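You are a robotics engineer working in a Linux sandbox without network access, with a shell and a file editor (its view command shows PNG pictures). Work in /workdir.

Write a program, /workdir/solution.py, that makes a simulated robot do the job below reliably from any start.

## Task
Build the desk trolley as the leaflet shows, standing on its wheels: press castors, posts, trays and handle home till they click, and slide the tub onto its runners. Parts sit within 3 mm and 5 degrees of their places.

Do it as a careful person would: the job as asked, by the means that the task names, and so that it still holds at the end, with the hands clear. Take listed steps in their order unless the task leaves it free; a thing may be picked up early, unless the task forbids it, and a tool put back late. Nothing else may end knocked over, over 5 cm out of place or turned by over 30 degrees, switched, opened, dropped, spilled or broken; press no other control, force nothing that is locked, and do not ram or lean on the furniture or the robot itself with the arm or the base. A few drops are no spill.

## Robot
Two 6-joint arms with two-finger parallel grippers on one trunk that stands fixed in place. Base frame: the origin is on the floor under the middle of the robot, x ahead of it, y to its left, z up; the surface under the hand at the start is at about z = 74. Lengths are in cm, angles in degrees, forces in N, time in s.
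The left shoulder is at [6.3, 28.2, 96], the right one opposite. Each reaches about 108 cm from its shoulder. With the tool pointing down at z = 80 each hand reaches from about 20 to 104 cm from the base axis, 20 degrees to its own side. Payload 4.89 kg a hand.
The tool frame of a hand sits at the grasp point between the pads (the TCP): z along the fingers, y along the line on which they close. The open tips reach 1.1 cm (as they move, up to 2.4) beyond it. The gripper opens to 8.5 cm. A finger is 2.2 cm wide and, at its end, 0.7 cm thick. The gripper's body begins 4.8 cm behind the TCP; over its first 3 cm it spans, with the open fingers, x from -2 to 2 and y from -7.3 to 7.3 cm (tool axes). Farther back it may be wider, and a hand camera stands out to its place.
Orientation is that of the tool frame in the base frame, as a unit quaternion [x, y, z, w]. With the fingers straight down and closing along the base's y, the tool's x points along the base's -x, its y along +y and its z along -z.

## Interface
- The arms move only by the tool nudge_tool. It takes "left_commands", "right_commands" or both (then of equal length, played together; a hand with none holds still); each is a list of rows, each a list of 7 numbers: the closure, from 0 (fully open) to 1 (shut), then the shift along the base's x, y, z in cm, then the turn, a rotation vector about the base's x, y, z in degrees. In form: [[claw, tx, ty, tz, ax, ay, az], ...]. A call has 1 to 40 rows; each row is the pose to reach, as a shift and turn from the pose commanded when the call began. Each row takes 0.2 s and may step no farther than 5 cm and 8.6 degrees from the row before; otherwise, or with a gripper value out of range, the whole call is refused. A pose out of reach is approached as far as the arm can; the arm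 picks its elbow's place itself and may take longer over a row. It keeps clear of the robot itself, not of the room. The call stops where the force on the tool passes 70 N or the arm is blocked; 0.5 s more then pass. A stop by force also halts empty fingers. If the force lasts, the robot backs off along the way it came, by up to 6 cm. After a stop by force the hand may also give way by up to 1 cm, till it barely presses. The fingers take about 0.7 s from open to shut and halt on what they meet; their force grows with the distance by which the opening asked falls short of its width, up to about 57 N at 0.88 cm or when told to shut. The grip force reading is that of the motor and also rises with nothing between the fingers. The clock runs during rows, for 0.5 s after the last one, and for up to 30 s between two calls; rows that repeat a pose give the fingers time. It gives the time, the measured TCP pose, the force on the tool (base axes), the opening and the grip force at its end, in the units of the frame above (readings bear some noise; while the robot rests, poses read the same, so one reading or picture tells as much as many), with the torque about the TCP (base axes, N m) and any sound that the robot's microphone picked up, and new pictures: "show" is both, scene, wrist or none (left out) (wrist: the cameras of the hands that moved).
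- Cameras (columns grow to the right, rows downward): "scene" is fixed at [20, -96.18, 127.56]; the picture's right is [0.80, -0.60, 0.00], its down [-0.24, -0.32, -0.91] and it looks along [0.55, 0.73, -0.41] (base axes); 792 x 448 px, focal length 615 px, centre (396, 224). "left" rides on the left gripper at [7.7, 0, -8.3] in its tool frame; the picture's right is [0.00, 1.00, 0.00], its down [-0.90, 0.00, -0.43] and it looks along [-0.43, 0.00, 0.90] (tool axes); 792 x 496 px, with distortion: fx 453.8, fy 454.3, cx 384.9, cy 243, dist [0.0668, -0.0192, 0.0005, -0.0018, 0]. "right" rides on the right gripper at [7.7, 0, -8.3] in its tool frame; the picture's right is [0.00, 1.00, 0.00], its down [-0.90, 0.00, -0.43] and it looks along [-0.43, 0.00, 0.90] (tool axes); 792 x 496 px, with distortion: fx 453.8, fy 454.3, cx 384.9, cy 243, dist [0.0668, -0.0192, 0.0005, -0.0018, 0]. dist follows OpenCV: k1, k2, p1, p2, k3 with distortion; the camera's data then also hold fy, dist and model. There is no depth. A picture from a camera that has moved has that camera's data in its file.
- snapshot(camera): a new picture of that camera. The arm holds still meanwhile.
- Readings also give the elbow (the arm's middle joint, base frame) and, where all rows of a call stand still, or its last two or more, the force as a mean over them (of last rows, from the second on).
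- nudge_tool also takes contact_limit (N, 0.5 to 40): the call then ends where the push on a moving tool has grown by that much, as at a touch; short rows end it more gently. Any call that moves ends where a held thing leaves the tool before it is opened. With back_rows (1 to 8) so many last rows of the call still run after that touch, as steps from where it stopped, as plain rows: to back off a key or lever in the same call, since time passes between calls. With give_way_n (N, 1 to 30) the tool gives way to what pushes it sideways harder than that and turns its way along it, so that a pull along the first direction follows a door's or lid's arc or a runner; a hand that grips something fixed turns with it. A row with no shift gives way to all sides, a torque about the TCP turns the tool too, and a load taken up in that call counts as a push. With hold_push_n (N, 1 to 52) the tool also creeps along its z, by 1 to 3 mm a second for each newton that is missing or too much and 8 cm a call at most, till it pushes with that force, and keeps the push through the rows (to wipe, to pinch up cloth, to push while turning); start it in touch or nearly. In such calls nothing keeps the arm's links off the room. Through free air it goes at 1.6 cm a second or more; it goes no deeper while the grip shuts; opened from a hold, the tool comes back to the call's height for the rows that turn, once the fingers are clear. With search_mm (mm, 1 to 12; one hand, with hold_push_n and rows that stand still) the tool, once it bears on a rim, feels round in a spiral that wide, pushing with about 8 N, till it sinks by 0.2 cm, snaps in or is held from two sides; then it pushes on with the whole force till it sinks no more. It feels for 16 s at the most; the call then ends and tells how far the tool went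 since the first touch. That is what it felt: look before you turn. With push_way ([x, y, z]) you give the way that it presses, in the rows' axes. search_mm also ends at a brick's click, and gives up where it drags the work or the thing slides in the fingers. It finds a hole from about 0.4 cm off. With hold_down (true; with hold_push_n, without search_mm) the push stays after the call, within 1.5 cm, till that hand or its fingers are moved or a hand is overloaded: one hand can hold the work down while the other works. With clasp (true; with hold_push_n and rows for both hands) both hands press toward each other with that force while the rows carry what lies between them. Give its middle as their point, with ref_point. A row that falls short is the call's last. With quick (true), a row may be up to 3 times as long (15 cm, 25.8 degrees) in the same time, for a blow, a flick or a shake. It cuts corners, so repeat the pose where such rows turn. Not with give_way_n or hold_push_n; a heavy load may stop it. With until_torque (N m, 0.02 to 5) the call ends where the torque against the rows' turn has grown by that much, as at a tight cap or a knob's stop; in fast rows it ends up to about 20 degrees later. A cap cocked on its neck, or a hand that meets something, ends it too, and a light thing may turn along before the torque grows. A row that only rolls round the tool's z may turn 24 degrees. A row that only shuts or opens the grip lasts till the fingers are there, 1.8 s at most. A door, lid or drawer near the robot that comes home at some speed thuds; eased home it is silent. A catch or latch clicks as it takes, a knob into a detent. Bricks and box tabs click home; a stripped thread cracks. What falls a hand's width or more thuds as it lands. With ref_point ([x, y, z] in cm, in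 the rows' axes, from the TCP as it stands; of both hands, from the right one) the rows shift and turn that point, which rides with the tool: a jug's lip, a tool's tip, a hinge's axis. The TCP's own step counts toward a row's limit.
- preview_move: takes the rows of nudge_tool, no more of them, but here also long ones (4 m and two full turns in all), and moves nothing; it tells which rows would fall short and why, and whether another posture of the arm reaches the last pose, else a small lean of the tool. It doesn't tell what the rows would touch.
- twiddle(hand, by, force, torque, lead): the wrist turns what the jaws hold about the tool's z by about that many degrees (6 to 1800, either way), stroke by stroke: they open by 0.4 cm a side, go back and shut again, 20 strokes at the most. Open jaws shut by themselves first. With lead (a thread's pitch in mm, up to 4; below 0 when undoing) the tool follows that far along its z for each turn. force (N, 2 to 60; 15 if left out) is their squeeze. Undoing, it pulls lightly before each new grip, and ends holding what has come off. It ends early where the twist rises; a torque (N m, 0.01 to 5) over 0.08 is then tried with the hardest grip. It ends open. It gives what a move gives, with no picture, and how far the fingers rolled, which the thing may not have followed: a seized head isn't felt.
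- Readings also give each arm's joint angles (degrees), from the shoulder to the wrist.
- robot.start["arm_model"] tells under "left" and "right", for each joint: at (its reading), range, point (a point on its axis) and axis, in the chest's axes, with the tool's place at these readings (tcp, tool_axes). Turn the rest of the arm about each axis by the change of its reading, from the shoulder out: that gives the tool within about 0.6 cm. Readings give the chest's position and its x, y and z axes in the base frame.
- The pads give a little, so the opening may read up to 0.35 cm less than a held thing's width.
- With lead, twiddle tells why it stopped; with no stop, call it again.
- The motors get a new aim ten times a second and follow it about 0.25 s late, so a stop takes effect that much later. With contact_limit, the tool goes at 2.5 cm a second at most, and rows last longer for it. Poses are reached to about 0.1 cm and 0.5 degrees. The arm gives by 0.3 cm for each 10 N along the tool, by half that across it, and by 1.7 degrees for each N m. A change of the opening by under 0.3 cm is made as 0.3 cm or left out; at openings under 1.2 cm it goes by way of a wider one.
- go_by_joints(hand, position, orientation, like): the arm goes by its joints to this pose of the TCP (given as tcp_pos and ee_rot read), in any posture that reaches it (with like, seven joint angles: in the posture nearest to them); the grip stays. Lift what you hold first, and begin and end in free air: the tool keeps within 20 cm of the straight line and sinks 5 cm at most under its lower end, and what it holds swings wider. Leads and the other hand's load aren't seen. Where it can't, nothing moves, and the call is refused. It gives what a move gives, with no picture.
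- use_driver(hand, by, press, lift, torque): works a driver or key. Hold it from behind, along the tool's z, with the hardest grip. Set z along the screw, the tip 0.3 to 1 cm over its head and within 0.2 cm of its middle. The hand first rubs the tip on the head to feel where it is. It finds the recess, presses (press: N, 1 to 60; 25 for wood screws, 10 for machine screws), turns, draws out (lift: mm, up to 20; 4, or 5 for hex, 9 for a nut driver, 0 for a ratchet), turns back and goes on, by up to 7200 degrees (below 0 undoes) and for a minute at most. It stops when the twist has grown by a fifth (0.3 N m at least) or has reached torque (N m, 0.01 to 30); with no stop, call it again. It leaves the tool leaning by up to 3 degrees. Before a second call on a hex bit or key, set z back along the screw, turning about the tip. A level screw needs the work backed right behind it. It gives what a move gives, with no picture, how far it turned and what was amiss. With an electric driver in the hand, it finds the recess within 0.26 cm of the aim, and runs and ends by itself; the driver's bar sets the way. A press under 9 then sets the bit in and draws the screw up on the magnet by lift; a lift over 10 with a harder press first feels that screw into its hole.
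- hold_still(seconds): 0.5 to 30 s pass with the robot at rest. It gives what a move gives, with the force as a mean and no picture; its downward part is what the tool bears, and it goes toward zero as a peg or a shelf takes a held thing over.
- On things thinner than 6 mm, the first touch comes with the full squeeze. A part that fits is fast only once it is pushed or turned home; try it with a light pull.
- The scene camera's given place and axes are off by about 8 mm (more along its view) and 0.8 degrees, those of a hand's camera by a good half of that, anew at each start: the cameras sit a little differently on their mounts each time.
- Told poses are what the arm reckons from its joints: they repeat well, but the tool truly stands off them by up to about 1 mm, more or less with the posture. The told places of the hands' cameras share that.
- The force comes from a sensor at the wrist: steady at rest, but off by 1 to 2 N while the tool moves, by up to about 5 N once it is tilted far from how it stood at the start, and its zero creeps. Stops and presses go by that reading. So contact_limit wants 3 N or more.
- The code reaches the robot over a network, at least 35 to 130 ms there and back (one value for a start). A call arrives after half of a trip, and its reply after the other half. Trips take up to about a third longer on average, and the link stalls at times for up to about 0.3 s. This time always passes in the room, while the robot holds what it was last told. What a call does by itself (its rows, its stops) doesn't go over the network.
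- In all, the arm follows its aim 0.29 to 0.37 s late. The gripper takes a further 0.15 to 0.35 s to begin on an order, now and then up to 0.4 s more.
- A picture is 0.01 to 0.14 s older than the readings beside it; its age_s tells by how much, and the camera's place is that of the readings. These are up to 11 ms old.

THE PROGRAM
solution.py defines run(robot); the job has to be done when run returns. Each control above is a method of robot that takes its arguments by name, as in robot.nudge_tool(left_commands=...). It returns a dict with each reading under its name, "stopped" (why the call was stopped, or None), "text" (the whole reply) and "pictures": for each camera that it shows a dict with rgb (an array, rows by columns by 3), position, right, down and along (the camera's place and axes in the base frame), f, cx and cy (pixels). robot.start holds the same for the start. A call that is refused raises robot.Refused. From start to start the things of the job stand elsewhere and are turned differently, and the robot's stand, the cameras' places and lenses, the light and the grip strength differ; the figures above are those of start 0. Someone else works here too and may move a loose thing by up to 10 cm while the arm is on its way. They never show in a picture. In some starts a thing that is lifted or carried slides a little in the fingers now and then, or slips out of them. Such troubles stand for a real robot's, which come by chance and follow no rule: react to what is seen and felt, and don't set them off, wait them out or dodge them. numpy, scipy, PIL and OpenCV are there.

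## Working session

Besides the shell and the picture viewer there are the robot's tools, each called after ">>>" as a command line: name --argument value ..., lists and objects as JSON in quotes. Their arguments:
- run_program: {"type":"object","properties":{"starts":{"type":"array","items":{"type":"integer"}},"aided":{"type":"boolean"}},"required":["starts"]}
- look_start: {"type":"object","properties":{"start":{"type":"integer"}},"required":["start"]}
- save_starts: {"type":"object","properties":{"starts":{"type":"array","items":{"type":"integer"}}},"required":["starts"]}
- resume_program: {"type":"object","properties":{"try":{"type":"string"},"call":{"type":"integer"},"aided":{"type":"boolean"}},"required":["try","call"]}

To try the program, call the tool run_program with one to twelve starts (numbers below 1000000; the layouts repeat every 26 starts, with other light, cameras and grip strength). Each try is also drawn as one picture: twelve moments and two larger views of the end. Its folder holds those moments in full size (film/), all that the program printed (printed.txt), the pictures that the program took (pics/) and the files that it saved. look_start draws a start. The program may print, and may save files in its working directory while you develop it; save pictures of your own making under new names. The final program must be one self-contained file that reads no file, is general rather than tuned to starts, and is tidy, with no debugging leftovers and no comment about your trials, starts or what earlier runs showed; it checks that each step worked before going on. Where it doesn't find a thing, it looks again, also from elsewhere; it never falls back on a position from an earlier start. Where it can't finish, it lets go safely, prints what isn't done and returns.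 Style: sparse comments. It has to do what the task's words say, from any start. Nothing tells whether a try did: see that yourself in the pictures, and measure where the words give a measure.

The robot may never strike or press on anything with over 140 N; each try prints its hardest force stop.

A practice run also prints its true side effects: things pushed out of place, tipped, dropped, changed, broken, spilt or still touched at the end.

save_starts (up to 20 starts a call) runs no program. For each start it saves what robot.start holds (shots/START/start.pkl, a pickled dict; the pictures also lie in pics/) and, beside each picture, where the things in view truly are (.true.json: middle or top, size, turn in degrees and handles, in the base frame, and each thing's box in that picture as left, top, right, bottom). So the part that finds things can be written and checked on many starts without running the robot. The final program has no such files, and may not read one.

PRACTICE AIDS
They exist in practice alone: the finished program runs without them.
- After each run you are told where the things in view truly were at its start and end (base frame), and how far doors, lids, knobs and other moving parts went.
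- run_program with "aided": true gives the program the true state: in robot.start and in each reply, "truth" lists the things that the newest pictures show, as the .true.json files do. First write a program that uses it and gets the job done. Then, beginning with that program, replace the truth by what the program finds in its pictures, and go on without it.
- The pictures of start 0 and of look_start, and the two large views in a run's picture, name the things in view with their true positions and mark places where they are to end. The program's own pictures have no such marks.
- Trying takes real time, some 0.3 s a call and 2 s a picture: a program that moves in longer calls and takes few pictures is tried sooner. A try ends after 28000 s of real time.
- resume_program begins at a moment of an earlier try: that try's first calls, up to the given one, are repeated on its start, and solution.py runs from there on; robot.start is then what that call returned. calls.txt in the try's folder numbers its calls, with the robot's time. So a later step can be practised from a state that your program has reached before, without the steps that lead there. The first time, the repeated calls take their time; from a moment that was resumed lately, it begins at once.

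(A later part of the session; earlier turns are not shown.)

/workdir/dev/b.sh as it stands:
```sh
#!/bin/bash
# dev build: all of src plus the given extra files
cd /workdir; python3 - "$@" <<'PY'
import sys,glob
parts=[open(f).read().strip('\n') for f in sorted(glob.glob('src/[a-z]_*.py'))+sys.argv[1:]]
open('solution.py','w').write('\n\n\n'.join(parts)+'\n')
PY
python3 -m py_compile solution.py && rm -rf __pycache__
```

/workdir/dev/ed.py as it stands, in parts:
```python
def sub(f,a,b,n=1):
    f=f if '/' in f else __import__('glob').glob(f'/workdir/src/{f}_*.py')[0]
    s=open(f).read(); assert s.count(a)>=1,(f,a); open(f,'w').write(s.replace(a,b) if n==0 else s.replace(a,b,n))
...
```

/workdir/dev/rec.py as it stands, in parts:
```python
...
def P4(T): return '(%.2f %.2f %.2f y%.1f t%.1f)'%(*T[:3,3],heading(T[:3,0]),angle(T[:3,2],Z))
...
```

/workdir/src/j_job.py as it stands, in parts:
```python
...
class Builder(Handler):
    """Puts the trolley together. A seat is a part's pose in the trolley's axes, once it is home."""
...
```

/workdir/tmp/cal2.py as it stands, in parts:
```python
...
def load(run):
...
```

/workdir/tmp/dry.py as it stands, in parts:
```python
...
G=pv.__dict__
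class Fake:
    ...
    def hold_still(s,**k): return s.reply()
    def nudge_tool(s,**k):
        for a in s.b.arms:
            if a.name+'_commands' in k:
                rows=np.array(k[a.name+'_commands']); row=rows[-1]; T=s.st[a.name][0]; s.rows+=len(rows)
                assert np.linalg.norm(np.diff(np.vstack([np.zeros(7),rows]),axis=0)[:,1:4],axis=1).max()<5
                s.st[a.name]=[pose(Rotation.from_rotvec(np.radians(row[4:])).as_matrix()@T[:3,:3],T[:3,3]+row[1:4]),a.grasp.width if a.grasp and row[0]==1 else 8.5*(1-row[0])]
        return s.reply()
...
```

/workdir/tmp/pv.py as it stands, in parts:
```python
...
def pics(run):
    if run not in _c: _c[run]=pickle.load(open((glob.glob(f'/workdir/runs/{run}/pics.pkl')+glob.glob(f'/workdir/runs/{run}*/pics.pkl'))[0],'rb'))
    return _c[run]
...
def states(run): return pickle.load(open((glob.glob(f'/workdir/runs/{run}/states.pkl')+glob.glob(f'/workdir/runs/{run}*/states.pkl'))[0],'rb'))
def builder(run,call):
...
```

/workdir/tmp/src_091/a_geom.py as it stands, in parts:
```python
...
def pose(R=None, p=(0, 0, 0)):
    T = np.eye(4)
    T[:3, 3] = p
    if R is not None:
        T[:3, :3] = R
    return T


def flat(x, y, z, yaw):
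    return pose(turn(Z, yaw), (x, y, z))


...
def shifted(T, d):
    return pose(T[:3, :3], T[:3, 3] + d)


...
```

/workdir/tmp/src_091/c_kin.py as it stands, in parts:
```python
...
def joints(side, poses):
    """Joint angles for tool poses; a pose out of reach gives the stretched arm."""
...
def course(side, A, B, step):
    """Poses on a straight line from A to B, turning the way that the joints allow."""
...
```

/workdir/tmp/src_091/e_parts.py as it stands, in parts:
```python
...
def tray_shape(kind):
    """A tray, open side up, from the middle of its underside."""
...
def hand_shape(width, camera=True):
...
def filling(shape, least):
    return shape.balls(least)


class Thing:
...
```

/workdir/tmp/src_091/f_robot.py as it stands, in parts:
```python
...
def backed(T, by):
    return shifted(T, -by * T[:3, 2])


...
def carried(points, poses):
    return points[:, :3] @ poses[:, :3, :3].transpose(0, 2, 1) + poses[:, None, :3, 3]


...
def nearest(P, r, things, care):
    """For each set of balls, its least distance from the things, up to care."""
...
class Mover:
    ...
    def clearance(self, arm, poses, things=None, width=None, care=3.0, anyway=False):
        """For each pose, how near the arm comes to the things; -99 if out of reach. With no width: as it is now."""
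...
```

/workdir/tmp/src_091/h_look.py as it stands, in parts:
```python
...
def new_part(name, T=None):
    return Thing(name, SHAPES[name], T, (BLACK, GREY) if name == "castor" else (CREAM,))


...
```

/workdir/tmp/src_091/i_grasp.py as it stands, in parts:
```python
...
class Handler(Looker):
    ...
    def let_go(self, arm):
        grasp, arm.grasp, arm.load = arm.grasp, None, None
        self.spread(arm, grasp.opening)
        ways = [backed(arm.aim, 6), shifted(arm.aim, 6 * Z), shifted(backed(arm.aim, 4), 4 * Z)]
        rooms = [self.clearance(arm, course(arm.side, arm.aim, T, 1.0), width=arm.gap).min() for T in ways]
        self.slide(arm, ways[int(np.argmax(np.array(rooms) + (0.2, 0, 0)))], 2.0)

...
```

View /workdir/tmp/a.png

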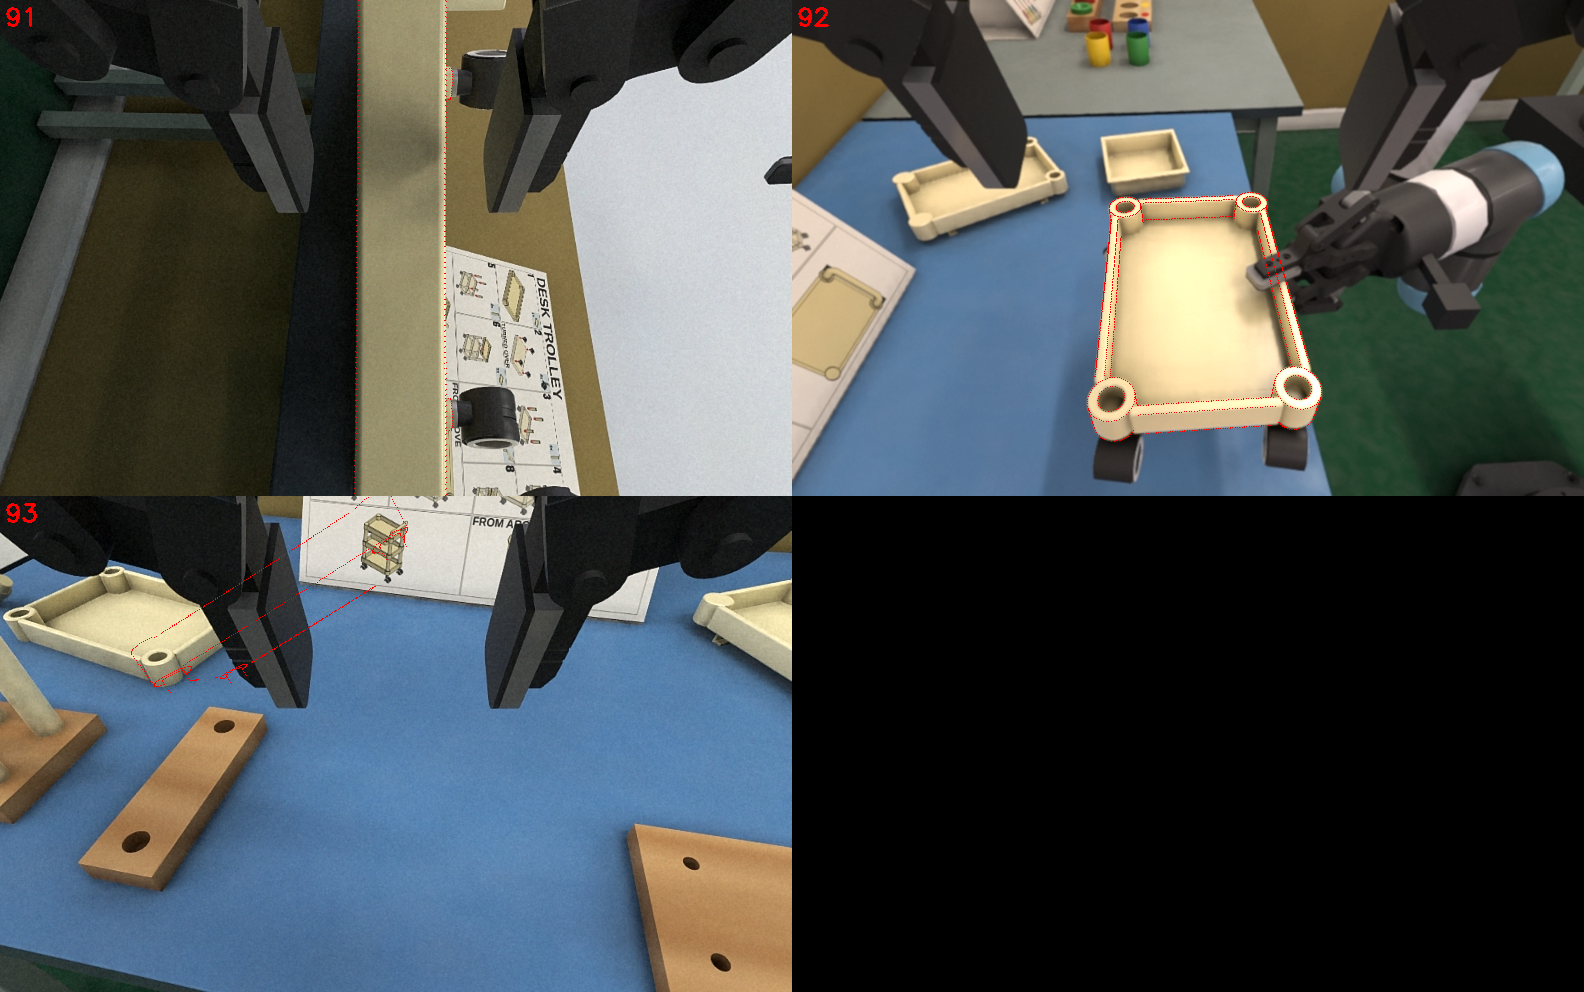

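```bash
cd /workdir; cat > /tmp/o.py <<'E'
def run(robot):
    import pickle
    r0=robot.hold_still(seconds=0.5)
    def tell(tag):
        r=robot.snapshot(camera='left')
        print(tag,r['right_tcp_pos'],r['right_ee_rot'],r['right_grip_width'],r['right_ft_force'],[(t['name'][:12],t.get('centre'),t.get('yaw'),t.get('tilt')) for t in r.get('truth',[]) if 'base' in t['name']])
        return r
    r=tell('start')
    R=Rotation.from_quat(r['right_ee_rot']).as_matrix()
    c=1-(r['right_grip_width']+0.4)/8.5
    robot.nudge_tool(right_commands=[[c,0,0,0,0,0,0]]*3); tell('a')
    c=1-4.6/8.5
    robot.nudge_tool(right_commands=[[c,0,0,0,0,0,0]]*3); tell('b')
    z=R[:,2]
    robot.nudge_tool(right_commands=[[c,*(-z*k),0,0,0] for k in (2,4,6,6)]); tell('c')
    robot.hold_still(seconds=2); tell('d')
E
dev/b.sh /tmp/o.py; cat runs/095_start11/printed.txt | head
```

```text
the castor or the trolley is not where it was
go
the trolley is not in view
the trolley is not in view
the trolley is not in view
the trolley is not in view
the trolley is not in view
the trolley is not in view
Not done: 8 x post, 1 x shelf, 1 x top, 1 x handle, 1 x tub
```

>>> resume_program --try "095_start11" --call 388 --aided true

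```text
start 11: the program crashed; ended at 740 s after 2 calls; force stops 0; side effects: dt base is still touched; picture: runs/096_start11/film.png
truly, at the start (base frame, cm): desk trolley base middle [86.5, -6.5, 75.3], turned -90.0 degrees; small hanging tub middle [81.3, -46.9, 75.8], turned -81.0 degrees; small castor middle [73.0, -16.8, 74.7], turned 162.0 degrees; small castor middle [75.6, -6.2, 74.7], turned -92.0 degrees; short post middle [73.6, 38.6, 79.5], turned -89.0 degrees; short post middle [73.8, 33.6, 79.5], turned -89.0 degrees; short post middle [73.9, 28.6, 79.5], turned -89.0 degrees; short post middle [74.0, 23.6, 79.5], turned -89.0 degrees; desk trolley shelf middle [97.1, 28.4, 75.3], turned -102.0 degrees; desk trolley top middle [105.2, -42.0, 75.8], turned -150.0 degrees; small push handle middle [67.7, 5.1, 75.4], turned -130.0 degrees; short post middle [79.0, 38.7, 79.5], turned -89.0 degrees; short post middle [79.2, 33.7, 79.5], turned -89.0 degrees; short post middle [79.3, 28.7, 79.5], turned -89.0 degrees; short post middle [79.4, 23.7, 79.5], turned -89.0 degrees; post block middle [76.5, 31.2, 74.9], turned -89.0 degrees
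truly, at the end (base frame, cm): desk trolley base middle [75.6, -6.2, 80.5], turned 89.0 degrees; small hanging tub middle [81.3, -46.9, 75.8], turned -81.0 degrees; small castor middle [81.4, 2.9, 78.4], turned 44.0 degrees; small castor middle [81.2, -15.5, 78.4], turned -37.0 degrees; short post middle [73.9, 28.6, 79.5], turned -89.0 degrees; short post middle [74.0, 23.6, 79.5], turned -89.0 degrees; desk trolley shelf middle [97.1, 28.4, 75.3], turned -102.0 degrees; desk trolley top middle [105.2, -42.0, 75.8], turned -150.0 degrees; small push handle middle [92.1, 46.7, 75.7], turned 103.0 degrees; short post middle [79.0, 38.7, 79.5], turned -89.0 degrees; short post middle [79.2, 33.7, 79.5], turned -89.0 degrees; short post middle [79.3, 28.7, 79.5], turned -89.0 degrees; short post middle [79.4, 23.7, 79.5], turned -89.0 degrees; small castor hood middle [69.2, -14.9, 76.2], turned to 79.5 degrees (shut 0.0, open 360.0); small castor wheel middle [69.1, -14.9, 75.5], turned to 97.8 degrees (shut 0.0, open 360.0); small castor hood middle [70.2, 3.8, 76.2], turned to 57.7 degrees (shut 0.0, open 360.0)
truly, parts that move: small castor wheel turns from 0 (shut) to 360 (open) degrees: -0.2 at the start, -16.4 to 98.1 on the way, 97.8 at the end; small castor hood turns from 0 (shut) to 360 (open) degrees: 0 at the start, -0.1 to 79.4 on the way, 79.4 at the end; small castor hood turns from 0 (shut) to 360 (open) degrees: 79.5 at the start, 79.5 to 79.5 on the way, 79.5 at the end; small castor hood turns from 0 (shut) to 360 (open) degrees: 57.7 at the start, 57.7 to 57.7 on the way, 57.7 at the end
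Traceback (most recent call last):
  File "solution.py", line 2970, in run
    r=tell('start')
  File "solution.py", line 2968, in tell
    print(tag,r['right_tcp_pos'],r['right_ee_rot'],r['right_grip_width'],r['right_ft_force'],[(t['name'][:12],t.get('centre'),t.get('yaw'),t.get('tilt')) for t in r.get('truth',[]) if 'base' in t['name']])
              ~^^^^^^^^^^^^^^^^^
KeyError: 'right_tcp_pos'
```

```bash
cd /workdir; cat > /tmp/o.py <<'E'
def run(robot):
    def tell(tag,r):
        s=robot.snapshot(camera='left')
        print(tag,r['right_tcp_pos'],r['right_ee_rot'],r['right_grip_width'],r['right_ft_force'],[(t['name'][:12],t.get('centre'),t.get('yaw'),t.get('tilt')) for t in s.get('truth',[]) if 'base' in t['name']])
        return r
    r=tell('start',robot.hold_still(seconds=0.5))
    R=Rotation.from_quat(r['right_ee_rot']).as_matrix()
    c=1-(r['right_grip_width']+0.4)/8.5
    tell('a',robot.nudge_tool(right_commands=[[c,0,0,0,0,0,0]]*3))
    c=1-4.6/8.5
    tell('b',robot.nudge_tool(right_commands=[[c,0,0,0,0,0,0]]*3))
    z=R[:,2]
    tell('c',robot.nudge_tool(right_commands=[[c,*(-z*k),0,0,0] for k in (2,4,6,6)]))
    tell('d',robot.hold_still(seconds=2))
E
dev/b.sh /tmp/o.py
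```

```text
(no output)
```

>>> resume_program --try "095_start11" --call 388 --aided true

```text
start 11: the program ran to its end; ended at 749 s after 10 calls; force stops 0; side effects: none; picture: runs/097_start11/film.png
truly, at the start (base frame, cm): desk trolley base middle [86.5, -6.5, 75.3], turned -90.0 degrees; small hanging tub middle [81.3, -46.9, 75.8], turned -81.0 degrees; small castor middle [73.0, -16.8, 74.7], turned 162.0 degrees; small castor middle [75.6, -6.2, 74.7], turned -92.0 degrees; short post middle [73.6, 38.6, 79.5], turned -89.0 degrees; short post middle [73.8, 33.6, 79.5], turned -89.0 degrees; short post middle [73.9, 28.6, 79.5], turned -89.0 degrees; short post middle [74.0, 23.6, 79.5], turned -89.0 degrees; desk trolley shelf middle [97.1, 28.4, 75.3], turned -102.0 degrees; desk trolley top middle [105.2, -42.0, 75.8], turned -150.0 degrees; small push handle middle [67.7, 5.1, 75.4], turned -130.0 degrees; short post middle [79.0, 38.7, 79.5], turned -89.0 degrees; short post middle [79.2, 33.7, 79.5], turned -89.0 degrees; short post middle [79.3, 28.7, 79.5], turned -89.0 degrees; short post middle [79.4, 23.7, 79.5], turned -89.0 degrees; post block middle [76.5, 31.2, 74.9], turned -89.0 degrees
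truly, at the end (base frame, cm): desk trolley base middle [75.6, -6.2, 80.4], turned 89.0 degrees; small hanging tub middle [81.3, -46.9, 75.8], turned -81.0 degrees; small castor middle [81.4, 2.9, 78.2], turned 44.0 degrees; small castor middle [69.8, -15.4, 78.2], turned -132.0 degrees; small castor middle [81.2, -15.5, 78.2], turned -37.0 degrees; short post middle [73.8, 33.6, 79.5], turned -89.0 degrees; short post middle [73.9, 28.6, 79.5], turned -89.0 degrees; short post middle [74.0, 23.6, 79.5], turned -89.0 degrees; desk trolley shelf middle [97.1, 28.4, 75.3], turned -102.0 degrees; desk trolley top middle [105.2, -42.0, 75.8], turned -150.0 degrees; small push handle middle [92.1, 46.7, 75.7], turned 103.0 degrees; short post middle [79.0, 38.7, 79.5], turned -89.0 degrees; short post middle [79.2, 33.7, 79.5], turned -89.0 degrees; short post middle [79.3, 28.7, 79.5], turned -89.0 degrees; short post middle [79.4, 23.7, 79.5], turned -89.0 degrees; small castor hood middle [69.2, -14.9, 76.2], turned to 82.2 degrees (shut 0.0, open 360.0)
truly, parts that move: small castor hood turns from 0 (shut) to 360 (open) degrees: 79.4 at the start, 79.4 to 79.4 on the way, 79.4 at the end; small castor wheel turns from 0 (shut) to 360 (open) degrees: 97.7 at the start, 94.2 to 97.8 on the way, 94.2 at the end; small castor hood turns from 0 (shut) to 360 (open) degrees: 57.6 at the start, 57.6 to 57.7 on the way, 57.7 at the end; small castor hood turns from 0 (shut) to 360 (open) degrees: 82.2 at the start, 82.2 to 82.2 on the way, 82.2 at the end; small castor hood turns from 0 (shut) to 360 (open) degrees: 60.4 at the start, 60.4 to 60.4 on the way, 60.4 at the end; small castor hood turns from 0 (shut) to 360 (open) degrees: 82.2 at the start, 82.2 to 82.2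 on the way, 82.2 at the end
start [69.17, -6.67, 80.36] [0.386, 0.593, 0.59, 0.388] 2.53 [2.2, -4.7, 5.0] [('desk trolley', [75.6, -6.2, 80.5], 89.0, 1)]
a [69.17, -6.67, 80.35] [0.386, 0.593, 0.59, 0.388] 2.93 [2.1, -4.9, 4.2] [('desk trolley', [75.6, -6.2, 80.4], 89.0, 0)]
b [69.17, -6.67, 80.36] [0.386, 0.593, 0.59, 0.388] 4.64 [2.0, -4.9, 4.2] [('desk trolley', [75.6, -6.2, 80.4], 89.0, 0)]
c [63.66, -9.08, 80.38] [0.386, 0.593, 0.59, 0.388] 4.64 [2.3, -4.8, 4.0] [('desk trolley', [75.6, -6.2, 80.4], 89.0, 0)]
d [63.66, -9.08, 80.38] [0.386, 0.593, 0.59, 0.388] 4.64 [1.9, -4.9, 3.7] [('desk trolley', [75.6, -6.2, 80.4], 89.0, 0)]
```

```bash
cd /workdir; cat runs/097*/printed.txt; ls runs/097*/pics
```

```text
start [69.17, -6.67, 80.36] [0.386, 0.593, 0.59, 0.388] 2.53 [2.2, -4.7, 5.0] [('desk trolley', [75.6, -6.2, 80.5], 89.0, 1)]
a [69.17, -6.67, 80.35] [0.386, 0.593, 0.59, 0.388] 2.93 [2.1, -4.9, 4.2] [('desk trolley', [75.6, -6.2, 80.4], 89.0, 0)]
b [69.17, -6.67, 80.36] [0.386, 0.593, 0.59, 0.388] 4.64 [2.0, -4.9, 4.2] [('desk trolley', [75.6, -6.2, 80.4], 89.0, 0)]
c [63.66, -9.08, 80.38] [0.386, 0.593, 0.59, 0.388] 4.64 [2.3, -4.8, 4.0] [('desk trolley', [75.6, -6.2, 80.4], 89.0, 0)]
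d [63.66, -9.08, 80.38] [0.386, 0.593, 0.59, 0.388] 4.64 [1.9, -4.9, 3.7] [('desk trolley', [75.6, -6.2, 80.4], 89.0, 0)]
438_left.json
438_left.png
440_left.json
440_left.png
442_left.json
442_left.png
444_left.json
444_left.png
446_left.json
446_left.png
```

```bash
cd /workdir; cat src/c_kin.py | sed -n 1,95p; cat tmp/d3.py | head -50
```

```text
# ---------------------------------------------------------------- the arms' joints

SHOULDER = np.array([6.0, -42.0, 96.0])
UPPER_ARM, FOREARM, WRIST_SIDE, WRIST_LINK, TOOL_LENGTH = 42.5, 39.2, 13.4, 10.0, 24.2
JOINT_LOW = np.array([-165, -90, 14, -61, 12, -171.0])
JOINT_HIGH = np.array([165, 107, 159, 269, 155, 171.0])
LENS = pose(turn(Y, -25.4) @ turn(Z, 90), (7.68, 0, -8.29))


def mirrored(side, T):
    """The left arm is the right one's mirror image."""
    M = pose(MIRROR)
    return M @ T @ M if side > 0 else np.asarray(T)


def turns(k, degrees):
    c, s = np.cos(np.radians(degrees)), np.sin(np.radians(degrees))
    R = np.tile(np.eye(3), (len(c), 1, 1))
    i, j = (k + 1) % 3, (k + 2) % 3
    R[:, i, i], R[:, i, j], R[:, j, i], R[:, j, j] = c, -s, s, c
    return R


def joints(side, poses):
    """Joint angles for tool poses; a pose out of reach gives the stretched arm."""
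    T = mirrored(side, np.asarray(poses))
    w = T[:, :3, 3] - TOOL_LENGTH * T[:, :3, 2] - SHOULDER
    rho = np.maximum(np.hypot(w[:, 0], w[:, 1]), WRIST_SIDE + 0.1)
    pan = np.degrees(np.arctan2(w[:, 1], w[:, 0]) - np.arcsin(WRIST_SIDE / rho))
    M = turns(2, -pan) @ T[:, :3, :3] @ DOWN
    pitch = np.arctan2(M[:, 0, 2], M[:, 2, 2])
    r = np.sqrt(rho ** 2 - WRIST_SIDE ** 2) - WRIST_LINK * np.cos(pitch)
    z = w[:, 2] + WRIST_LINK * np.sin(pitch)
    elbow = np.arccos(np.clip((r * r + z * z - UPPER_ARM ** 2 - FOREARM ** 2) / (2 * UPPER_ARM * FOREARM), -1, 1))
    lift = np.arctan2(r, z) - np.arctan2(FOREARM * np.sin(elbow), UPPER_ARM + FOREARM * np.cos(elbow))
    rest = [lift, elbow, lift + elbow - pitch, np.arccos(np.clip(-M[:, 1, 2], -1, 1)),
            -np.arctan2(M[:, 1, 0], M[:, 1, 1])]
    return np.column_stack([pan, np.degrees(rest).T])


def leeway(q):
    """Degrees to the nearest joint limit; below 0 where the pose can't be had."""
    return np.minimum(q - JOINT_LOW, JOINT_HIGH - q).min(-1)


def skeleton(side, q):
    """Tool poses, and the corners of the arm from the shoulder to the wrist, for joint angles."""
    a, b = np.radians(q[:, 1]), np.radians(q[:, 1] + q[:, 2])
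    pan, pitch = turns(2, q[:, 0]), turns(1, q[:, 1] + q[:, 2] - q[:, 3])
    elbow = UPPER_ARM * np.column_stack([np.sin(a), 0 * a, np.cos(a)])
    end = elbow + FOREARM * np.column_stack([np.sin(b), 0 * b, np.cos(b)])
    side_step = WRIST_SIDE * Y
    points = np.stack([0 * elbow + side_step, elbow + side_step, elbow, end, end + side_step,
                       end + side_step + WRIST_LINK * pitch[:, :, 0]], 1)
    points = points @ pan.transpose(0, 2, 1) + SHOULDER
    T = np.tile(np.eye(4), (len(q), 1, 1))
    T[:, :3, :3] = pan @ pitch @ turns(0, 90 - q[:, 4]) @ DOWN @ turns(2, q[:, 5])
    T[:, :3, 3] = points[:, -1] + TOOL_LENGTH * T[:, :3, 2]
    return mirrored(side, T), points * (1, -side, 1)


def course(side, A, B, step):
    """Poses on a straight line from A to B, turning the way that the joints allow."""
    qa, qb = joints(side, [A, B])
    far, bent = apart(A, B)
    plain = bent < 25 and abs(qb[5] - qa[5]) < 120
    n = int(max(1, np.ceil(far / step), np.ceil(bent / 6.5)))
    while True:
        t = np.linspace(0, 1, n + 1)[:, None]
        T = skeleton(side, qa + (qb - qa) * t)[0]
        if plain:
            swing = np.radians(turn_vector(B[:3, :3] @ A[:3, :3].T))
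            T[:, :3, :3] = Rotation.from_rotvec(t * swing).as_matrix() @ A[:3, :3]
        T[:, :3, 3] = A[:3, 3] + (B[:3, 3] - A[:3, 3]) * t
        T[0], T[-1] = A, B
        worst = max(apart(*pair)[1] for pair in zip(T, T[1:]))
        if worst < 7:
            return T[1:]
        n = int(np.ceil(n * worst / 6.5))


def leaning(yaw, lean=0.0):
    """Tool axes with the fingers down, then leant toward yaw; the camera is on the other side."""
    return turn(Z, yaw) @ turn(Y, -lean) @ DOWN


def sighting(point, distance, yaw, pitch, roll=0.0):
    """The tool pose whose camera has the point in view, clear of the fingers."""
    axes = turn(Z, yaw) @ turn(Y, -pitch) @ turn(Z, roll)
    R = axes @ turn(Y, 25.4 - 5) @ DOWN
    return pose(R, point + axes[:, 2] * distance - R @ LENS[:3, 3])
from dry import *
import traceback
def go(n):
    b=dry(builder(n,None)); out=[]; t0=time.process_time()
    def pick(arm,thing,grasp,_p=b.pick): out.append(arm.name[0].upper()+('x' if thing.name=='castor' and not grasp.swings else '')); _p(arm,thing,grasp)
    b.pick=pick
    for nm,tag in (('make_room','+room'),('drag','+drag'),('put_aside','+put'),('hand_over','+pass'),('clear_away','+clr')):
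        def w(*a,_f=getattr(b,nm),_t=tag,**k): out.append(_t+(':'+a[0].name[:3] if _t=='+clr' else '')); return _f(*a,**k)
        setattr(b,nm,w)
    def travel(arm,goal,*a,_t=b.travel):
        A=arm.aim
        try: _t(arm,goal,*a)
        except Trouble: out.append(f'\n   travel {arm.name} {arm.load and arm.load.name} {P4(A)} -> {P4(goal)} {b.clearance(arm,[A,goal]).round(2)} q {joints(arm.side,[A,goal]).round(0).tolist()} other {P4(b.other(arm).T)}\n'); raise
    b.travel=travel
    def persist(step,*a):
        if step.__name__=='<lambda>': return
        t=time.process_time(); out.append(' '+step.__name__.replace('mount_','')[:2])
        if os.environ.get('QUICK') and step.__name__=='mount_post': b.attach(b.parts('post')[0],flat(*a[0][:2],a[1]*TIER+RIM,0)); out.pop(); return
        try: step(*a)
        except Trouble as e:
            out.append(f'[!{e}]'); cv2.imwrite(f'/workdir/tmp/fail_{n}.png',__import__('plan').plan_img(b,label=n))
            for arm in b.arms: arm.grasp=arm.load=None
            raise
        if time.process_time()-t>6: out.append('(%.0fs)'%(time.process_time()-t))
        if step.__name__=='turn_over': out.append('<%.0f,%.0f,%.0f>'%(b.trolley.T[0,3]-b.table.edge,b.trolley.T[1,3],heading(b.trolley.T[:3,0])))
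    b.persist=persist; b.calibrate=lambda: None
    try: b.build(); b.withdraw()
    except Trouble: pass
    except Exception: out.append(traceback.format_exc()[-200:])
    print(n,''.join(out),b.robot.calls,'%.0fs'%(time.process_time()-t0),flush=True)
if __name__=='__main__':
    import multiprocessing as mp
    mp.Pool(2).map(go,sys.argv[1:] or sorted([f[:-4] for f in os.listdir('states')],key=int),1)
```

```bash
cd /workdir; cat src/a_geom.py | sed -n 1,125p; sed -n 1,160p src/e_parts.py
```

```text
"""Builds the desk trolley: castors, posts, shelf, posts, top, handle, tub."""
import collections
import contextlib
import copy
import functools
import heapq
import itertools
import math

import cv2
import numpy as np
from scipy.ndimage import gaussian_filter, maximum_filter1d
from scipy.spatial.transform import Rotation

HANDS = ("left", "right")
X, Y, Z = np.eye(3)
DOWN = np.diag([-1.0, 1.0, -1.0])
MIRROR = np.diag([1.0, -1.0, 1.0])
TABLE = 74.0


class Trouble(Exception):
    """A step could not be done."""


# ---------------------------------------------------------------- geometry

def unit(v):
    v = np.asarray(v, float)
    return v / np.maximum(np.linalg.norm(v, axis=-1, keepdims=True), 1e-12)


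def turn(axis, degrees):
    return cv2.Rodrigues(unit(axis) * np.radians(degrees))[0]


def turn_vector(R):
    return np.degrees(Rotation.from_matrix(R).as_rotvec())


def angle(a, b):
    return np.degrees(np.arccos(np.clip(unit(a) @ unit(b), -1, 1)))


def heading(v):
    return np.degrees(np.arctan2(v[1], v[0]))


def wrap(degrees, period=360):
    return (degrees + period / 2) % period - period / 2


def pose(R=None, p=(0, 0, 0)):
    T = np.eye(4)
    T[:3, 3] = p
    if R is not None:
        T[:3, :3] = R
    return T


def flat(x, y, z, yaw):
    return pose(turn(Z, yaw), (x, y, z))


def inv(T):
    return pose(T[:3, :3].T, -T[:3, :3].T @ T[:3, 3])


def apply(T, P):
    return np.asarray(P, float) @ T[:3, :3].T + T[:3, 3]


def shifted(T, d):
    return pose(T[:3, :3], T[:3, 3] + d)


def swung(T, R, about):
    return pose(R @ T[:3, :3], R @ (T[:3, 3] - about) + about)


def frame(z, y):
    """Axes with the given z, and y as near as can be to the given one."""
    z = unit(z)
    x = unit(np.cross(y, z))
    return np.column_stack([x, np.cross(z, x), z])


def across(axis):
    return frame(axis, X if abs(unit(axis)[0]) < 0.8 else Y)


def align(a, b):
    """The least turn that takes direction a to b."""
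    axis = np.cross(unit(a), unit(b))
    return turn(axis if np.linalg.norm(axis) > 1e-9 else across(a)[:, 0], angle(a, b))


def apart(A, B):
    cos = (np.trace(A[:3, :3].T @ B[:3, :3]) - 1) / 2
    return np.linalg.norm(A[:3, 3] - B[:3, 3]), np.degrees(np.arccos(np.clip(cos, -1, 1)))


def distinct(poses, most, far, bent):
    """The first poses that are shifted or turned from each other by more than so much."""
    chosen = []
    for T in poses:
        if all((np.array(apart(T, other)) > (far, bent)).any() for other in chosen):
            chosen.append(T)
        if len(chosen) >= most:
            break
    return chosen


def straight(A, B, step):
    """Poses from after A up to B."""
    far, bent = apart(A, B)
    swing = np.radians(turn_vector(B[:3, :3] @ A[:3, :3].T))
    n = int(max(1, np.ceil(far / step), np.ceil(bent / 3)))
    return [pose(cv2.Rodrigues(t * swing)[0] @ A[:3, :3], A[:3, 3] + t * (B[:3, 3] - A[:3, 3]))
            for t in np.arange(1, n + 1) / n]
# ---------------------------------------------------------------- the parts

CORNERS = np.array([(9.2, 5.7, 0), (9.2, -5.7, 0), (-9.2, -5.7, 0), (-9.2, 5.7, 0)])
WALL_X, WALL_Y, WALL, RIM, FLOOR = 10.34, 6.85, 0.64, 2.6, 0.55
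STUB, RUNNER = 1.32, 1.1
STEM, WHEEL, WHEEL_WIDTH = 1.1, 1.425, 2.68
AXLE = np.array([0.885, 0, 2.34])
POST, SPIGOT, TIER = 8.55, 1.15, 10.11
WHEELS_HIGH = STUB + AXLE[2] + WHEEL
BAR = np.array([2.37, 0, 4.71])
TUB_RIM, TUB_WALL, TUB_HANGS, TUB_SAG = 3.6, 5.84, 0.55, 3.3


def tray_shape(kind):
    """A tray, open side up, from the middle of its underside."""
    s = Shape().box((0.3 - WALL_X, 0.3 - WALL_Y, 0.03), (WALL_X - 0.3, WALL_Y - 0.3, FLOOR), 0)
    for k in (-1, 1):
        for out, far, along in ((k * X, WALL_X, 4.15 * Y), (k * Y, WALL_Y, 7.65 * X)):
            foot, top = far * out, (RIM - 0.03) * Z
            s.box(foot + 0.03 * (Z - out) - 1.08 * along, foot - (WALL - 0.03) * out + top - 0.03 * Z + 1.08 * along, 0)
            for edge, inward in ((foot, Z - out), (foot + top, -Z - out), (foot + top - WALL * out, out - Z)):
                s.rounded(edge - along, edge + along, inward, 0.12)
            s.line(foot - WALL * out + FLOOR * Z - along, foot - WALL * out + FLOOR * Z + along, 0.2)
        if kind == "top":
            s.box((k * 7.1, -6.2, 0), (k * 6.8, 6.2, -RUNNER), 0.5)
            s.box((k * 6.8, -6.2, -0.8), (k * 5.98, 6.2, -RUNNER), 0.5)
    for c in CORNERS:
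        s.rod(c, c + RIM * Z, 1.43, caps=(0, 0)).ring(c, Z, 1.42).ring(c + RIM * Z, Z, 1.41)
        if kind != "top" or c[0] > 0:
            s.ring(c + RIM * Z, Z, 0.8, 3)
        if kind == "base":
            s.rod(c, c - STUB * Z, 0.82, caps=(0.3, 1)).ring(c - STUB * Z, Z, 0.384, 3)
        else:
            s.ring(c, Z, 1.0, 2)
    return s


@functools.cache
def castor_shape():
    """From the seat of its collar, with the stem toward -z."""
    s = Shape().rod(-STEM * Z, 0 * Z, 0.38, 3, (1, 0)).rod(0 * Z, 0.34 * Z, 0.735, 2)
    s.rod(0.34 * Z, 1.3 * Z, 0.69, 3, (0, 0), r_end=0.6)
    s.rod(AXLE - 1.33 * Y, AXLE + 1.33 * Y, WHEEL, caps=(1.5, 1.5))
    s.rod((0.92, -1.32, 2.22), (0.92, 1.32, 2.22), 1.52, caps=(0.3, 0.3))
    return s.ring(AXLE - 1.33 * Y, Y, 0.956, 2).ring(AXLE + 1.33 * Y, Y, 0.956, 2)


@functools.cache
def post_shape():
    """From its shoulder, with the spigot toward -z."""
    s = Shape().rod(0 * Z, POST * Z, 1.01, caps=(1, 0)).rod(-SPIGOT * Z, 0 * Z, 0.8, caps=(1, 0))
    return s.ring(POST * Z, Z, 0.98).ring(POST * Z, Z, 0.8, 2)


def about_axle(degrees):
    return swung(np.eye(4), turn(Y, degrees), AXLE)


LEG = np.array([(0, 5.7, 1.1), (0, 5.7, 2.19), (1.41, 5.7, 3.99), (2.13, 5.26, 4.53), (2.37, 4.44, 4.71)])


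@functools.cache
def handle_shape():
    """From between the seats of its collars, with the pegs toward -z, leaning toward +x."""
    s = Shape().rod(LEG[-1], LEG[-1] @ MIRROR, 0.8, caps=(0, 0))
    for leg in (LEG, LEG @ MIRROR):
        seat = leg[0] * (1, 1, 0)
        s.rod(seat, leg[0], 1.02, caps=(1, 0.5)).rod(seat - 1.13 * Z, seat, 0.8, caps=(1, 0))
        for a, b in zip(leg, leg[1:]):
            s.rod(a, b, 0.8, caps=(0, 0))
    return s


@functools.cache
def tub_shape(rim=1.0):
    """From the middle of its underside; the flanges toward +-x ride on the runners. rim weighs their edges."""
    s, top, under = Shape().box((-5.35, -5.3, 0.03), (5.35, 5.3, 0.5), 0), TUB_RIM * Z, (TUB_RIM - 0.23) * Z
    flange, mouth, body = np.array([(6.6, 6.2, 0), (5.69, 5.64, 0), (5.89, TUB_WALL, 0)])
    for k in (-1, 1):
        for out, along in ((k * X, Y), (k * Y, X)):
            s.box((flange - 0.03) * (out - along) + under + 0.02 * Z,
                  mouth * out + (flange - 0.03) * along + top - 0.02 * Z, 0)
            s.box((body - 0.03) * out - (body - 1.0) * along + 0.5 * Z, mouth * out + (body - 1.0) * along + under, 0)
            for size, z, inward, r in ((flange, top, -Z - out, 0.08), (flange, under, Z - out, 0.08),
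                                       (mouth, top, out - Z, 0.05)):
                s.rounded(size * (out - along) + z, size * (out + along) + z, inward, r, rim, 0)
            s.rounded(body * (out - 0.82 * along), body * (out + 0.82 * along), Z - out, 0.56, 2, 0)
        for out in np.array([(k, -1, 0), (k, 1, 0)]):
            s.rounded(body * out + 0.5 * Z, body * out + under, -out, 1.08, 3, 0)
            s.box((body - 1.2) * out + 0.3 * Z, (body - 0.36) * out + under, 0)
    return s


def fingertip(width):
    """How far the tips reach beyond the TCP at this opening."""
    return 2.35 - 5.7 * (1 - np.sqrt(1 - (max(width / 2 - 0.55, 0) / 5.7) ** 2))


@functools.cache
def hand_shape(width, camera=True):
    s, tip, gap = Shape(), fingertip(width), width / 2
    for k in (-1, 1):
        s.box((-1.1, k * gap, tip - 3.75), (1.1, k * (gap + 0.7), tip))
        s.box((-0.7, k * (gap + 0.5), tip - 3.75), (0.7, k * (gap + 1.35), tip - 0.6))
        s.box((-1.4, k * (gap + 0.1), tip - 5.6), (1.4, k * (gap + 2.8), tip - 3.7))
        s.rod((0, k * (gap + 2.0), tip - 4.8), (0, k * (4.9 + 0.08 * width), -7.2 - 0.25 * width), 1.2)
        s.rod((0, k * (gap + 0.9), tip - 5.0), (0, k * 1.3, -8), 1.1)
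    s.box((-2, -4.2, -10.5), (2, 4.2, -4.9)).rod(-22 * Z, -10 * Z, 4.0).box((-5.4, -1.7, -12), (-2.9, 1.7, -8.2))
    if camera:
        s.box((6.0, -1.9, -11.7), (10.1, 1.9, -7.8)).rod((3.5, 0, -12.3), (7.5, 0, -10.3), 0.9)
    return s


@functools.cache
def filling(shape, least):
    return shape.balls(least)


class Thing:
    def __init__(self, name, shape, T=None, colours=(CREAM,)):
        self.name, self.T, self.colours = name, T, colours
        self.reshape(shape)

    def reshape(self, shape):
        self.shape, self.bounds = shape, shape.bounds()
        self.crate = Shape().box(*self.bounds, 0)

    @property
    def balls(self):
        return filling(self.shape, 0.5)

    @property
    def core(self):
        return filling(self.shape, 0.8)[:, :3]

    @property
    def body(self):
        return self.shape, self.T

    @property
    def middle(self):
        return apply(self.T, (self.bounds[0] + self.bounds[1]) / 2)

    def corners(self, grow=0.0):
        return apply(self.T, list(itertools.product(*zip(self.bounds[0] - grow, self.bounds[1] + grow))))

    def fit(self, spread, **more):
        return Fit(self.shape, self.T, spread, self.colours, **more)

    def distance(self, P, within=np.inf):
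        """Signed distances; those beyond within are only bounded from below."""
        P = apply(inv(self.T), P)
        d = np.maximum(self.bounds[0] - P, P - self.bounds[1]).max(-1)
        near = d < within
        if near.any():
            d[near] = self.shape.distance(P[near])
        return d
```

```bash
cd /workdir; dev/b.sh dev/rec.py; cat tmp/dry.py | head -40; cd tmp; cat > r11.py <<'E'
from dry import *
import pickle
P=pickle.load(open('/workdir/runs/095_start11/pics.pkl','rb'))
B=P[93]['T']['right']; print(P4(B),P4(P[93]['T']['left']),P4(P[92]['T']['left']))
A=pose(Rotation.from_quat([0.386,0.593,0.59,0.388]).as_matrix(),[63.66,-9.08,80.38])
print(joints(-1,[A,B]).round(0))
base=new_part('shelf'); 
t=Thing('base',tray_shape('base'),flat(75.6,-6.2,79.08,-90))
path=course(-1,A,B,4.5)
balls=filling(hand_shape(4.6),0.3)
for T in [A,*path]:
    print(P4(T),nearest(carried(balls,T[None]),balls[:,3],[t],9).round(2), joints(-1,[T]).round(0))
E
python3 r11.py
```

```text
"""Planning-only robot: moves as told, sees everything as believed."""
from pv import *
import pv, time
G=pv.__dict__
class Fake:
    Refused=KeyError
    def __init__(s,b): s.b=b; s.calls=0; s.rows=0; s.st={a.name:[a.T.copy(),a.width] for a in b.arms}
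    def reply(s):
        r=dict(text='heard: snap',stopped=None); s.calls+=1
        for h,(T,w) in s.st.items():
            r[h+'_ee_rot']=Rotation.from_matrix(T[:3,:3]).as_quat(); r[h+'_tcp_pos']=T[:3,3]; r[h+'_ft_force']=[0,0,0]; r[h+'_grip_width']=w
        return r
    def hold_still(s,**k): return s.reply()
    def nudge_tool(s,**k):
        for a in s.b.arms:
            if a.name+'_commands' in k:
                rows=np.array(k[a.name+'_commands']); row=rows[-1]; T=s.st[a.name][0]; s.rows+=len(rows)
                assert np.linalg.norm(np.diff(np.vstack([np.zeros(7),rows]),axis=0)[:,1:4],axis=1).max()<5
                s.st[a.name]=[pose(Rotation.from_rotvec(np.radians(row[4:])).as_matrix()@T[:3,:3],T[:3,3]+row[1:4]),a.grasp.width if a.grasp and row[0]==1 else 8.5*(1-row[0])]
        return s.reply()
class V:
    def __init__(s,arm): s.eye=(arm.T@LENS)[:3,3]; s.camera=arm.camera
def fake_adjust(views,fits,*a,**k):
    for f in fits: f.score=1
    return fits[0]
G['confirm']=lambda *a,**k: True
G['adjust']=fake_adjust
G["fit_loose"]=lambda views,thing,*a: fake_adjust(views,[thing.fit(LOOSE)])
Mover.look=lambda s,arm: V(arm)
def dry(b): b.robot=Fake(b); return b
G['refit']=lambda views,fit,*a,**k: fake_adjust(views,[fit])
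G['register']=lambda views,fits,*a,**k: (fake_adjust(views,fits),fits)[1]
Looker.inspect_castors=lambda *a: None
Builder.enter=lambda s,arm,seat,out: s.slide(arm,s.tool_for(arm,seat))
def _ft(self,views): self.trolley.T=self.levelled(self.trolley.T)
Looker.find_trolley=_ft
Builder.rolled=bool(os.environ.get('ROLLED'))
def _lp(self):
    self._n=getattr(self,'_n',0)+1
    return [(self.deck@pose(None,c+RIM*Z),np.array([0.15,0.1,0])) for c in CORNERS] if self._n%2 and os.environ.get('LEAN') else []
(67.16 -8.07 96.07 y-167.7 t160.6) (76.80 6.91 111.42 y85.2 t160.1) (76.81 6.91 111.43 y85.2 t160.1)
[[ 15.  71. 109. 270.  81.  90.]
 [ 19.  24.  96. 139.  92.   6.]]
(63.66 -9.08 80.38 y113.6 t90.1) [3.17] [[ 15.  71. 109. 270.  81.  90.]]
(63.85 -9.02 81.25 y113.6 t94.0) [2.84] [[ 15.  68. 112. 265.  82.  85.]]
(64.05 -8.97 82.12 y114.1 t97.9) [2.68] [[ 15.  64. 114. 260.  82.  80.]]
(64.24 -8.91 82.99 y115.3 t101.8) [2.58] [[ 15.  60. 116. 254.  83.  76.]]
(64.44 -8.86 83.87 y117.1 t105.7) [2.47] [[ 16.  56. 118. 248.  84.  71.]]
(64.63 -8.80 84.74 y119.6 t109.6) [2.39] [[ 16.  52. 119. 241.  84.  66.]]
(64.83 -8.74 85.61 y122.8 t113.5) [2.58] [[ 16.  48. 120. 234.  85.  62.]]
(65.02 -8.69 86.48 y126.7 t117.5) [3.04] [[ 16.  44. 120. 227.  85.  57.]]
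(65.21 -8.63 87.35 y131.3 t121.4) [3.67] [[ 17.  40. 120. 219.  86.  53.]]
(65.41 -8.58 88.22 y136.6 t125.3) [4.31] [[ 17.  37. 120. 211.  87.  48.]]
(65.60 -8.52 89.10 y142.5 t129.3) [5.01] [[ 17.  34. 119. 203.  87.  43.]]
(65.80 -8.46 89.97 y148.8 t133.2) [5.79] [[ 17.  31. 117. 195.  88.  39.]]
(65.99 -8.41 90.84 y155.4 t137.2) [6.64] [[ 17.  28. 115. 186.  88.  34.]]
(66.18 -8.35 91.71 y162.1 t141.1) [7.52] [[ 18.  27. 113. 178.  89.  29.]]
(66.38 -8.30 92.58 y168.7 t145.0) [8.44] [[ 18.  25. 110. 170.  90.  25.]]
(66.57 -8.24 93.45 y175.1 t149.0) [9.] [[ 18.  24. 107. 162.  90.  20.]]
(66.77 -8.18 94.33 y-178.9 t152.9) [9.] [[ 18.  24. 103. 154.  91.  15.]]
(66.96 -8.13 95.20 y-173.1 t156.8) [9.] [[ 18.  24. 100. 146.  91.  11.]]
(67.16 -8.07 96.07 y-167.7 t160.6) [9.] [[ 19.  24.  96. 139.  92.   6.]]
```

```bash
cd /workdir/tmp; cat > r11.py <<'E'
from dry import *
import pickle
S=pickle.load(open('/workdir/runs/095_start11/states.pkl','rb')); print(list(S))
class R: start=None
b=Builder.__new__(Builder)
b=builder('0',None); G['restore'](b,S[277])
b.trolley.T=flat(75.6,-6.22,79.08,-90)
arm=b.right; arm.T=arm.aim=pose(Rotation.from_quat([0.386,0.593,0.59,0.388]).as_matrix(),np.array([69.14,-6.67,80.38])); arm.width=4.6
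b.left.T=pickle.load(open('/workdir/runs/095_start11/pics.pkl','rb'))[92]['T']['left']
b.things=[t for t in b.things if t.name!='handle']
for nm,T in (('back6',backed(arm.aim,6)),('back3.6',backed(arm.aim,3.6)),('up',shifted(arm.aim,6*Z)),('both',shifted(backed(arm.aim,4),4*Z))):
    print(nm,b.clearance(arm,course(arm.side,arm.aim,T,1.0),width=4.6).round(2))
E
python3 r11.py
```

```text
[55, 160, 199, 237, 277]Traceback (most recent call last):
  File "/workdir/tmp/r11.py", line 6, in <module>
    b=builder('0',None); G['restore'](b,S[277])
                         ~^^^^^^^^^^^
KeyError: 'restore'
```

```bash
cd /workdir/tmp; grep -n "def builder" -A14 pv.py; sed -n 1,12p pv.py
```

```text
19:def builder(run,call):
20-    class R: pass
21-    d=pickle.load(open(f'/workdir/tmp/states/{run}.pkl','rb')) if call is None else states(run)[call]
22-    s=Builder.__new__(Builder); s.left,s.right=s.arms=[Arm(h) for h in HANDS]; s.random=np.random.default_rng(1); s.snapped=False
23-    s.wanted=dict(d['wanted']); s.things=[]
24-    for t in d['things']:
25-        th=Thing(t['name'],mkshape(t['shape'])); th.__dict__.update({k:v for k,v in t.items() if k!='shape'}); s.things.append(th)
26-    s.table,s.leaflet,s.trolley=s.things[:3]; s.holders=s.parts('holder'); s.wheel_seats=[]; s.scatter=3.0; s.calibrated=True; s.upset=False; s.tub_off=0; s.unloaded=np.zeros(3); s.__dict__.update(d.get('more',{})); s.tub=(s.parts('hanging tub') or [None])[0]
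27-    for a,o in zip(s.arms,d.get('offs',[])): a.camera.offset=o
28-    for a,(e,c,claw,T,w) in zip(s.arms,d['arms']): a.camera.error,a.camera.cast,a.claw,a.T,a.aim,a.width=e,c,claw,T,T,w
29-    return s
30-if __name__=='__main__':
31-    a=sys.argv[1:]; opt=lambda k,d: float(a.pop(a.index(k)+1)) if k in a else d
32-    k,c,z,sc=opt('-k',1),opt('-c',2),opt('-z',0),opt('-s',1); ims=[]; ns=[int(x) for x in a[1:] if x.isdigit()]
33-    for n in ns:
#!/usr/bin/env python3
"""pv.py RUN n n n [-k zoom] [-c cols] [-raw] [-z size]: logged pictures with their fits -> tmp/a.png"""
import sys; sys.path.insert(0,'/workdir/tmp')
from dv import *
load_src('abcdefghij',globals())
def P4(T): return '(%.2f %.2f %.2f y%.1f t%.1f)'%(*T[:3,3],heading(T[:3,0]),angle(T[:3,2],Z))
def mkshape(d):
    s=Shape(); s.__dict__.update(d); s.tubes=[t if len(t)==6 else (*t,np.zeros(3)) for t in s.tubes]; return s
_c={}
def pics(run):
    if run not in _c: _c[run]=pickle.load(open((glob.glob(f'/workdir/runs/{run}/pics.pkl')+glob.glob(f'/workdir/runs/{run}*/pics.pkl'))[0],'rb'))
    return _c[run]
```

```bash
cd /workdir/tmp; sed -i "s/^b=builder('0',None); G\['restore'\](b,S\[277\])/b=builder('095_start11',277)/" r11.py; python3 r11.py
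```

```text
[55, 160, 199, 237, 277]
back6 [  0.66   0.82   1.11   1.63   2.21 -99.  ]
back3.6 [0.63 0.78 1.04 1.38]
up [ 0.03 -0.59 -0.63 -0.63  0.11  0.97]
both [ 0.36 -0.31 -0.56 -0.15  0.46  1.08]
```

```bash
cd /workdir; PYTHONPATH=dev python3 - <<'E'
from ed import *
sub('i',"""        ways = [backed(arm.aim, 6), shifted""","""        far = next((by for by in (6, 5, 4) if self.clearance(arm, [backed(arm.aim, by)], [])[0] > 0), 3.5)
        ways = [backed(arm.aim, far), shifted""")
E
awk 'length>120' src/*.py; grep -n "def let_go" -A9 src/i_grasp.py; dev/b.sh dev/rec.py
```

```text
236:    def let_go(self, arm):
237-        grasp, arm.grasp, arm.load = arm.grasp, None, None
238-        self.spread(arm, grasp.opening)
239-        far = next((by for by in (6, 5, 4) if self.clearance(arm, [backed(arm.aim, by)], [])[0] > 0), 3.5)
240-        ways = [backed(arm.aim, far), shifted(arm.aim, 6 * Z), shifted(backed(arm.aim, 4), 4 * Z)]
241-        rooms = [self.clearance(arm, course(arm.side, arm.aim, T, 1.0), width=arm.gap).min() for T in ways]
242-        self.slide(arm, ways[int(np.argmax(np.array(rooms) + (0.2, 0, 0)))], 2.0)
243-
244-    def set_down(self, arm, T):
245-        """Lowers the load to that pose, or till it touches, and lets go."""
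```

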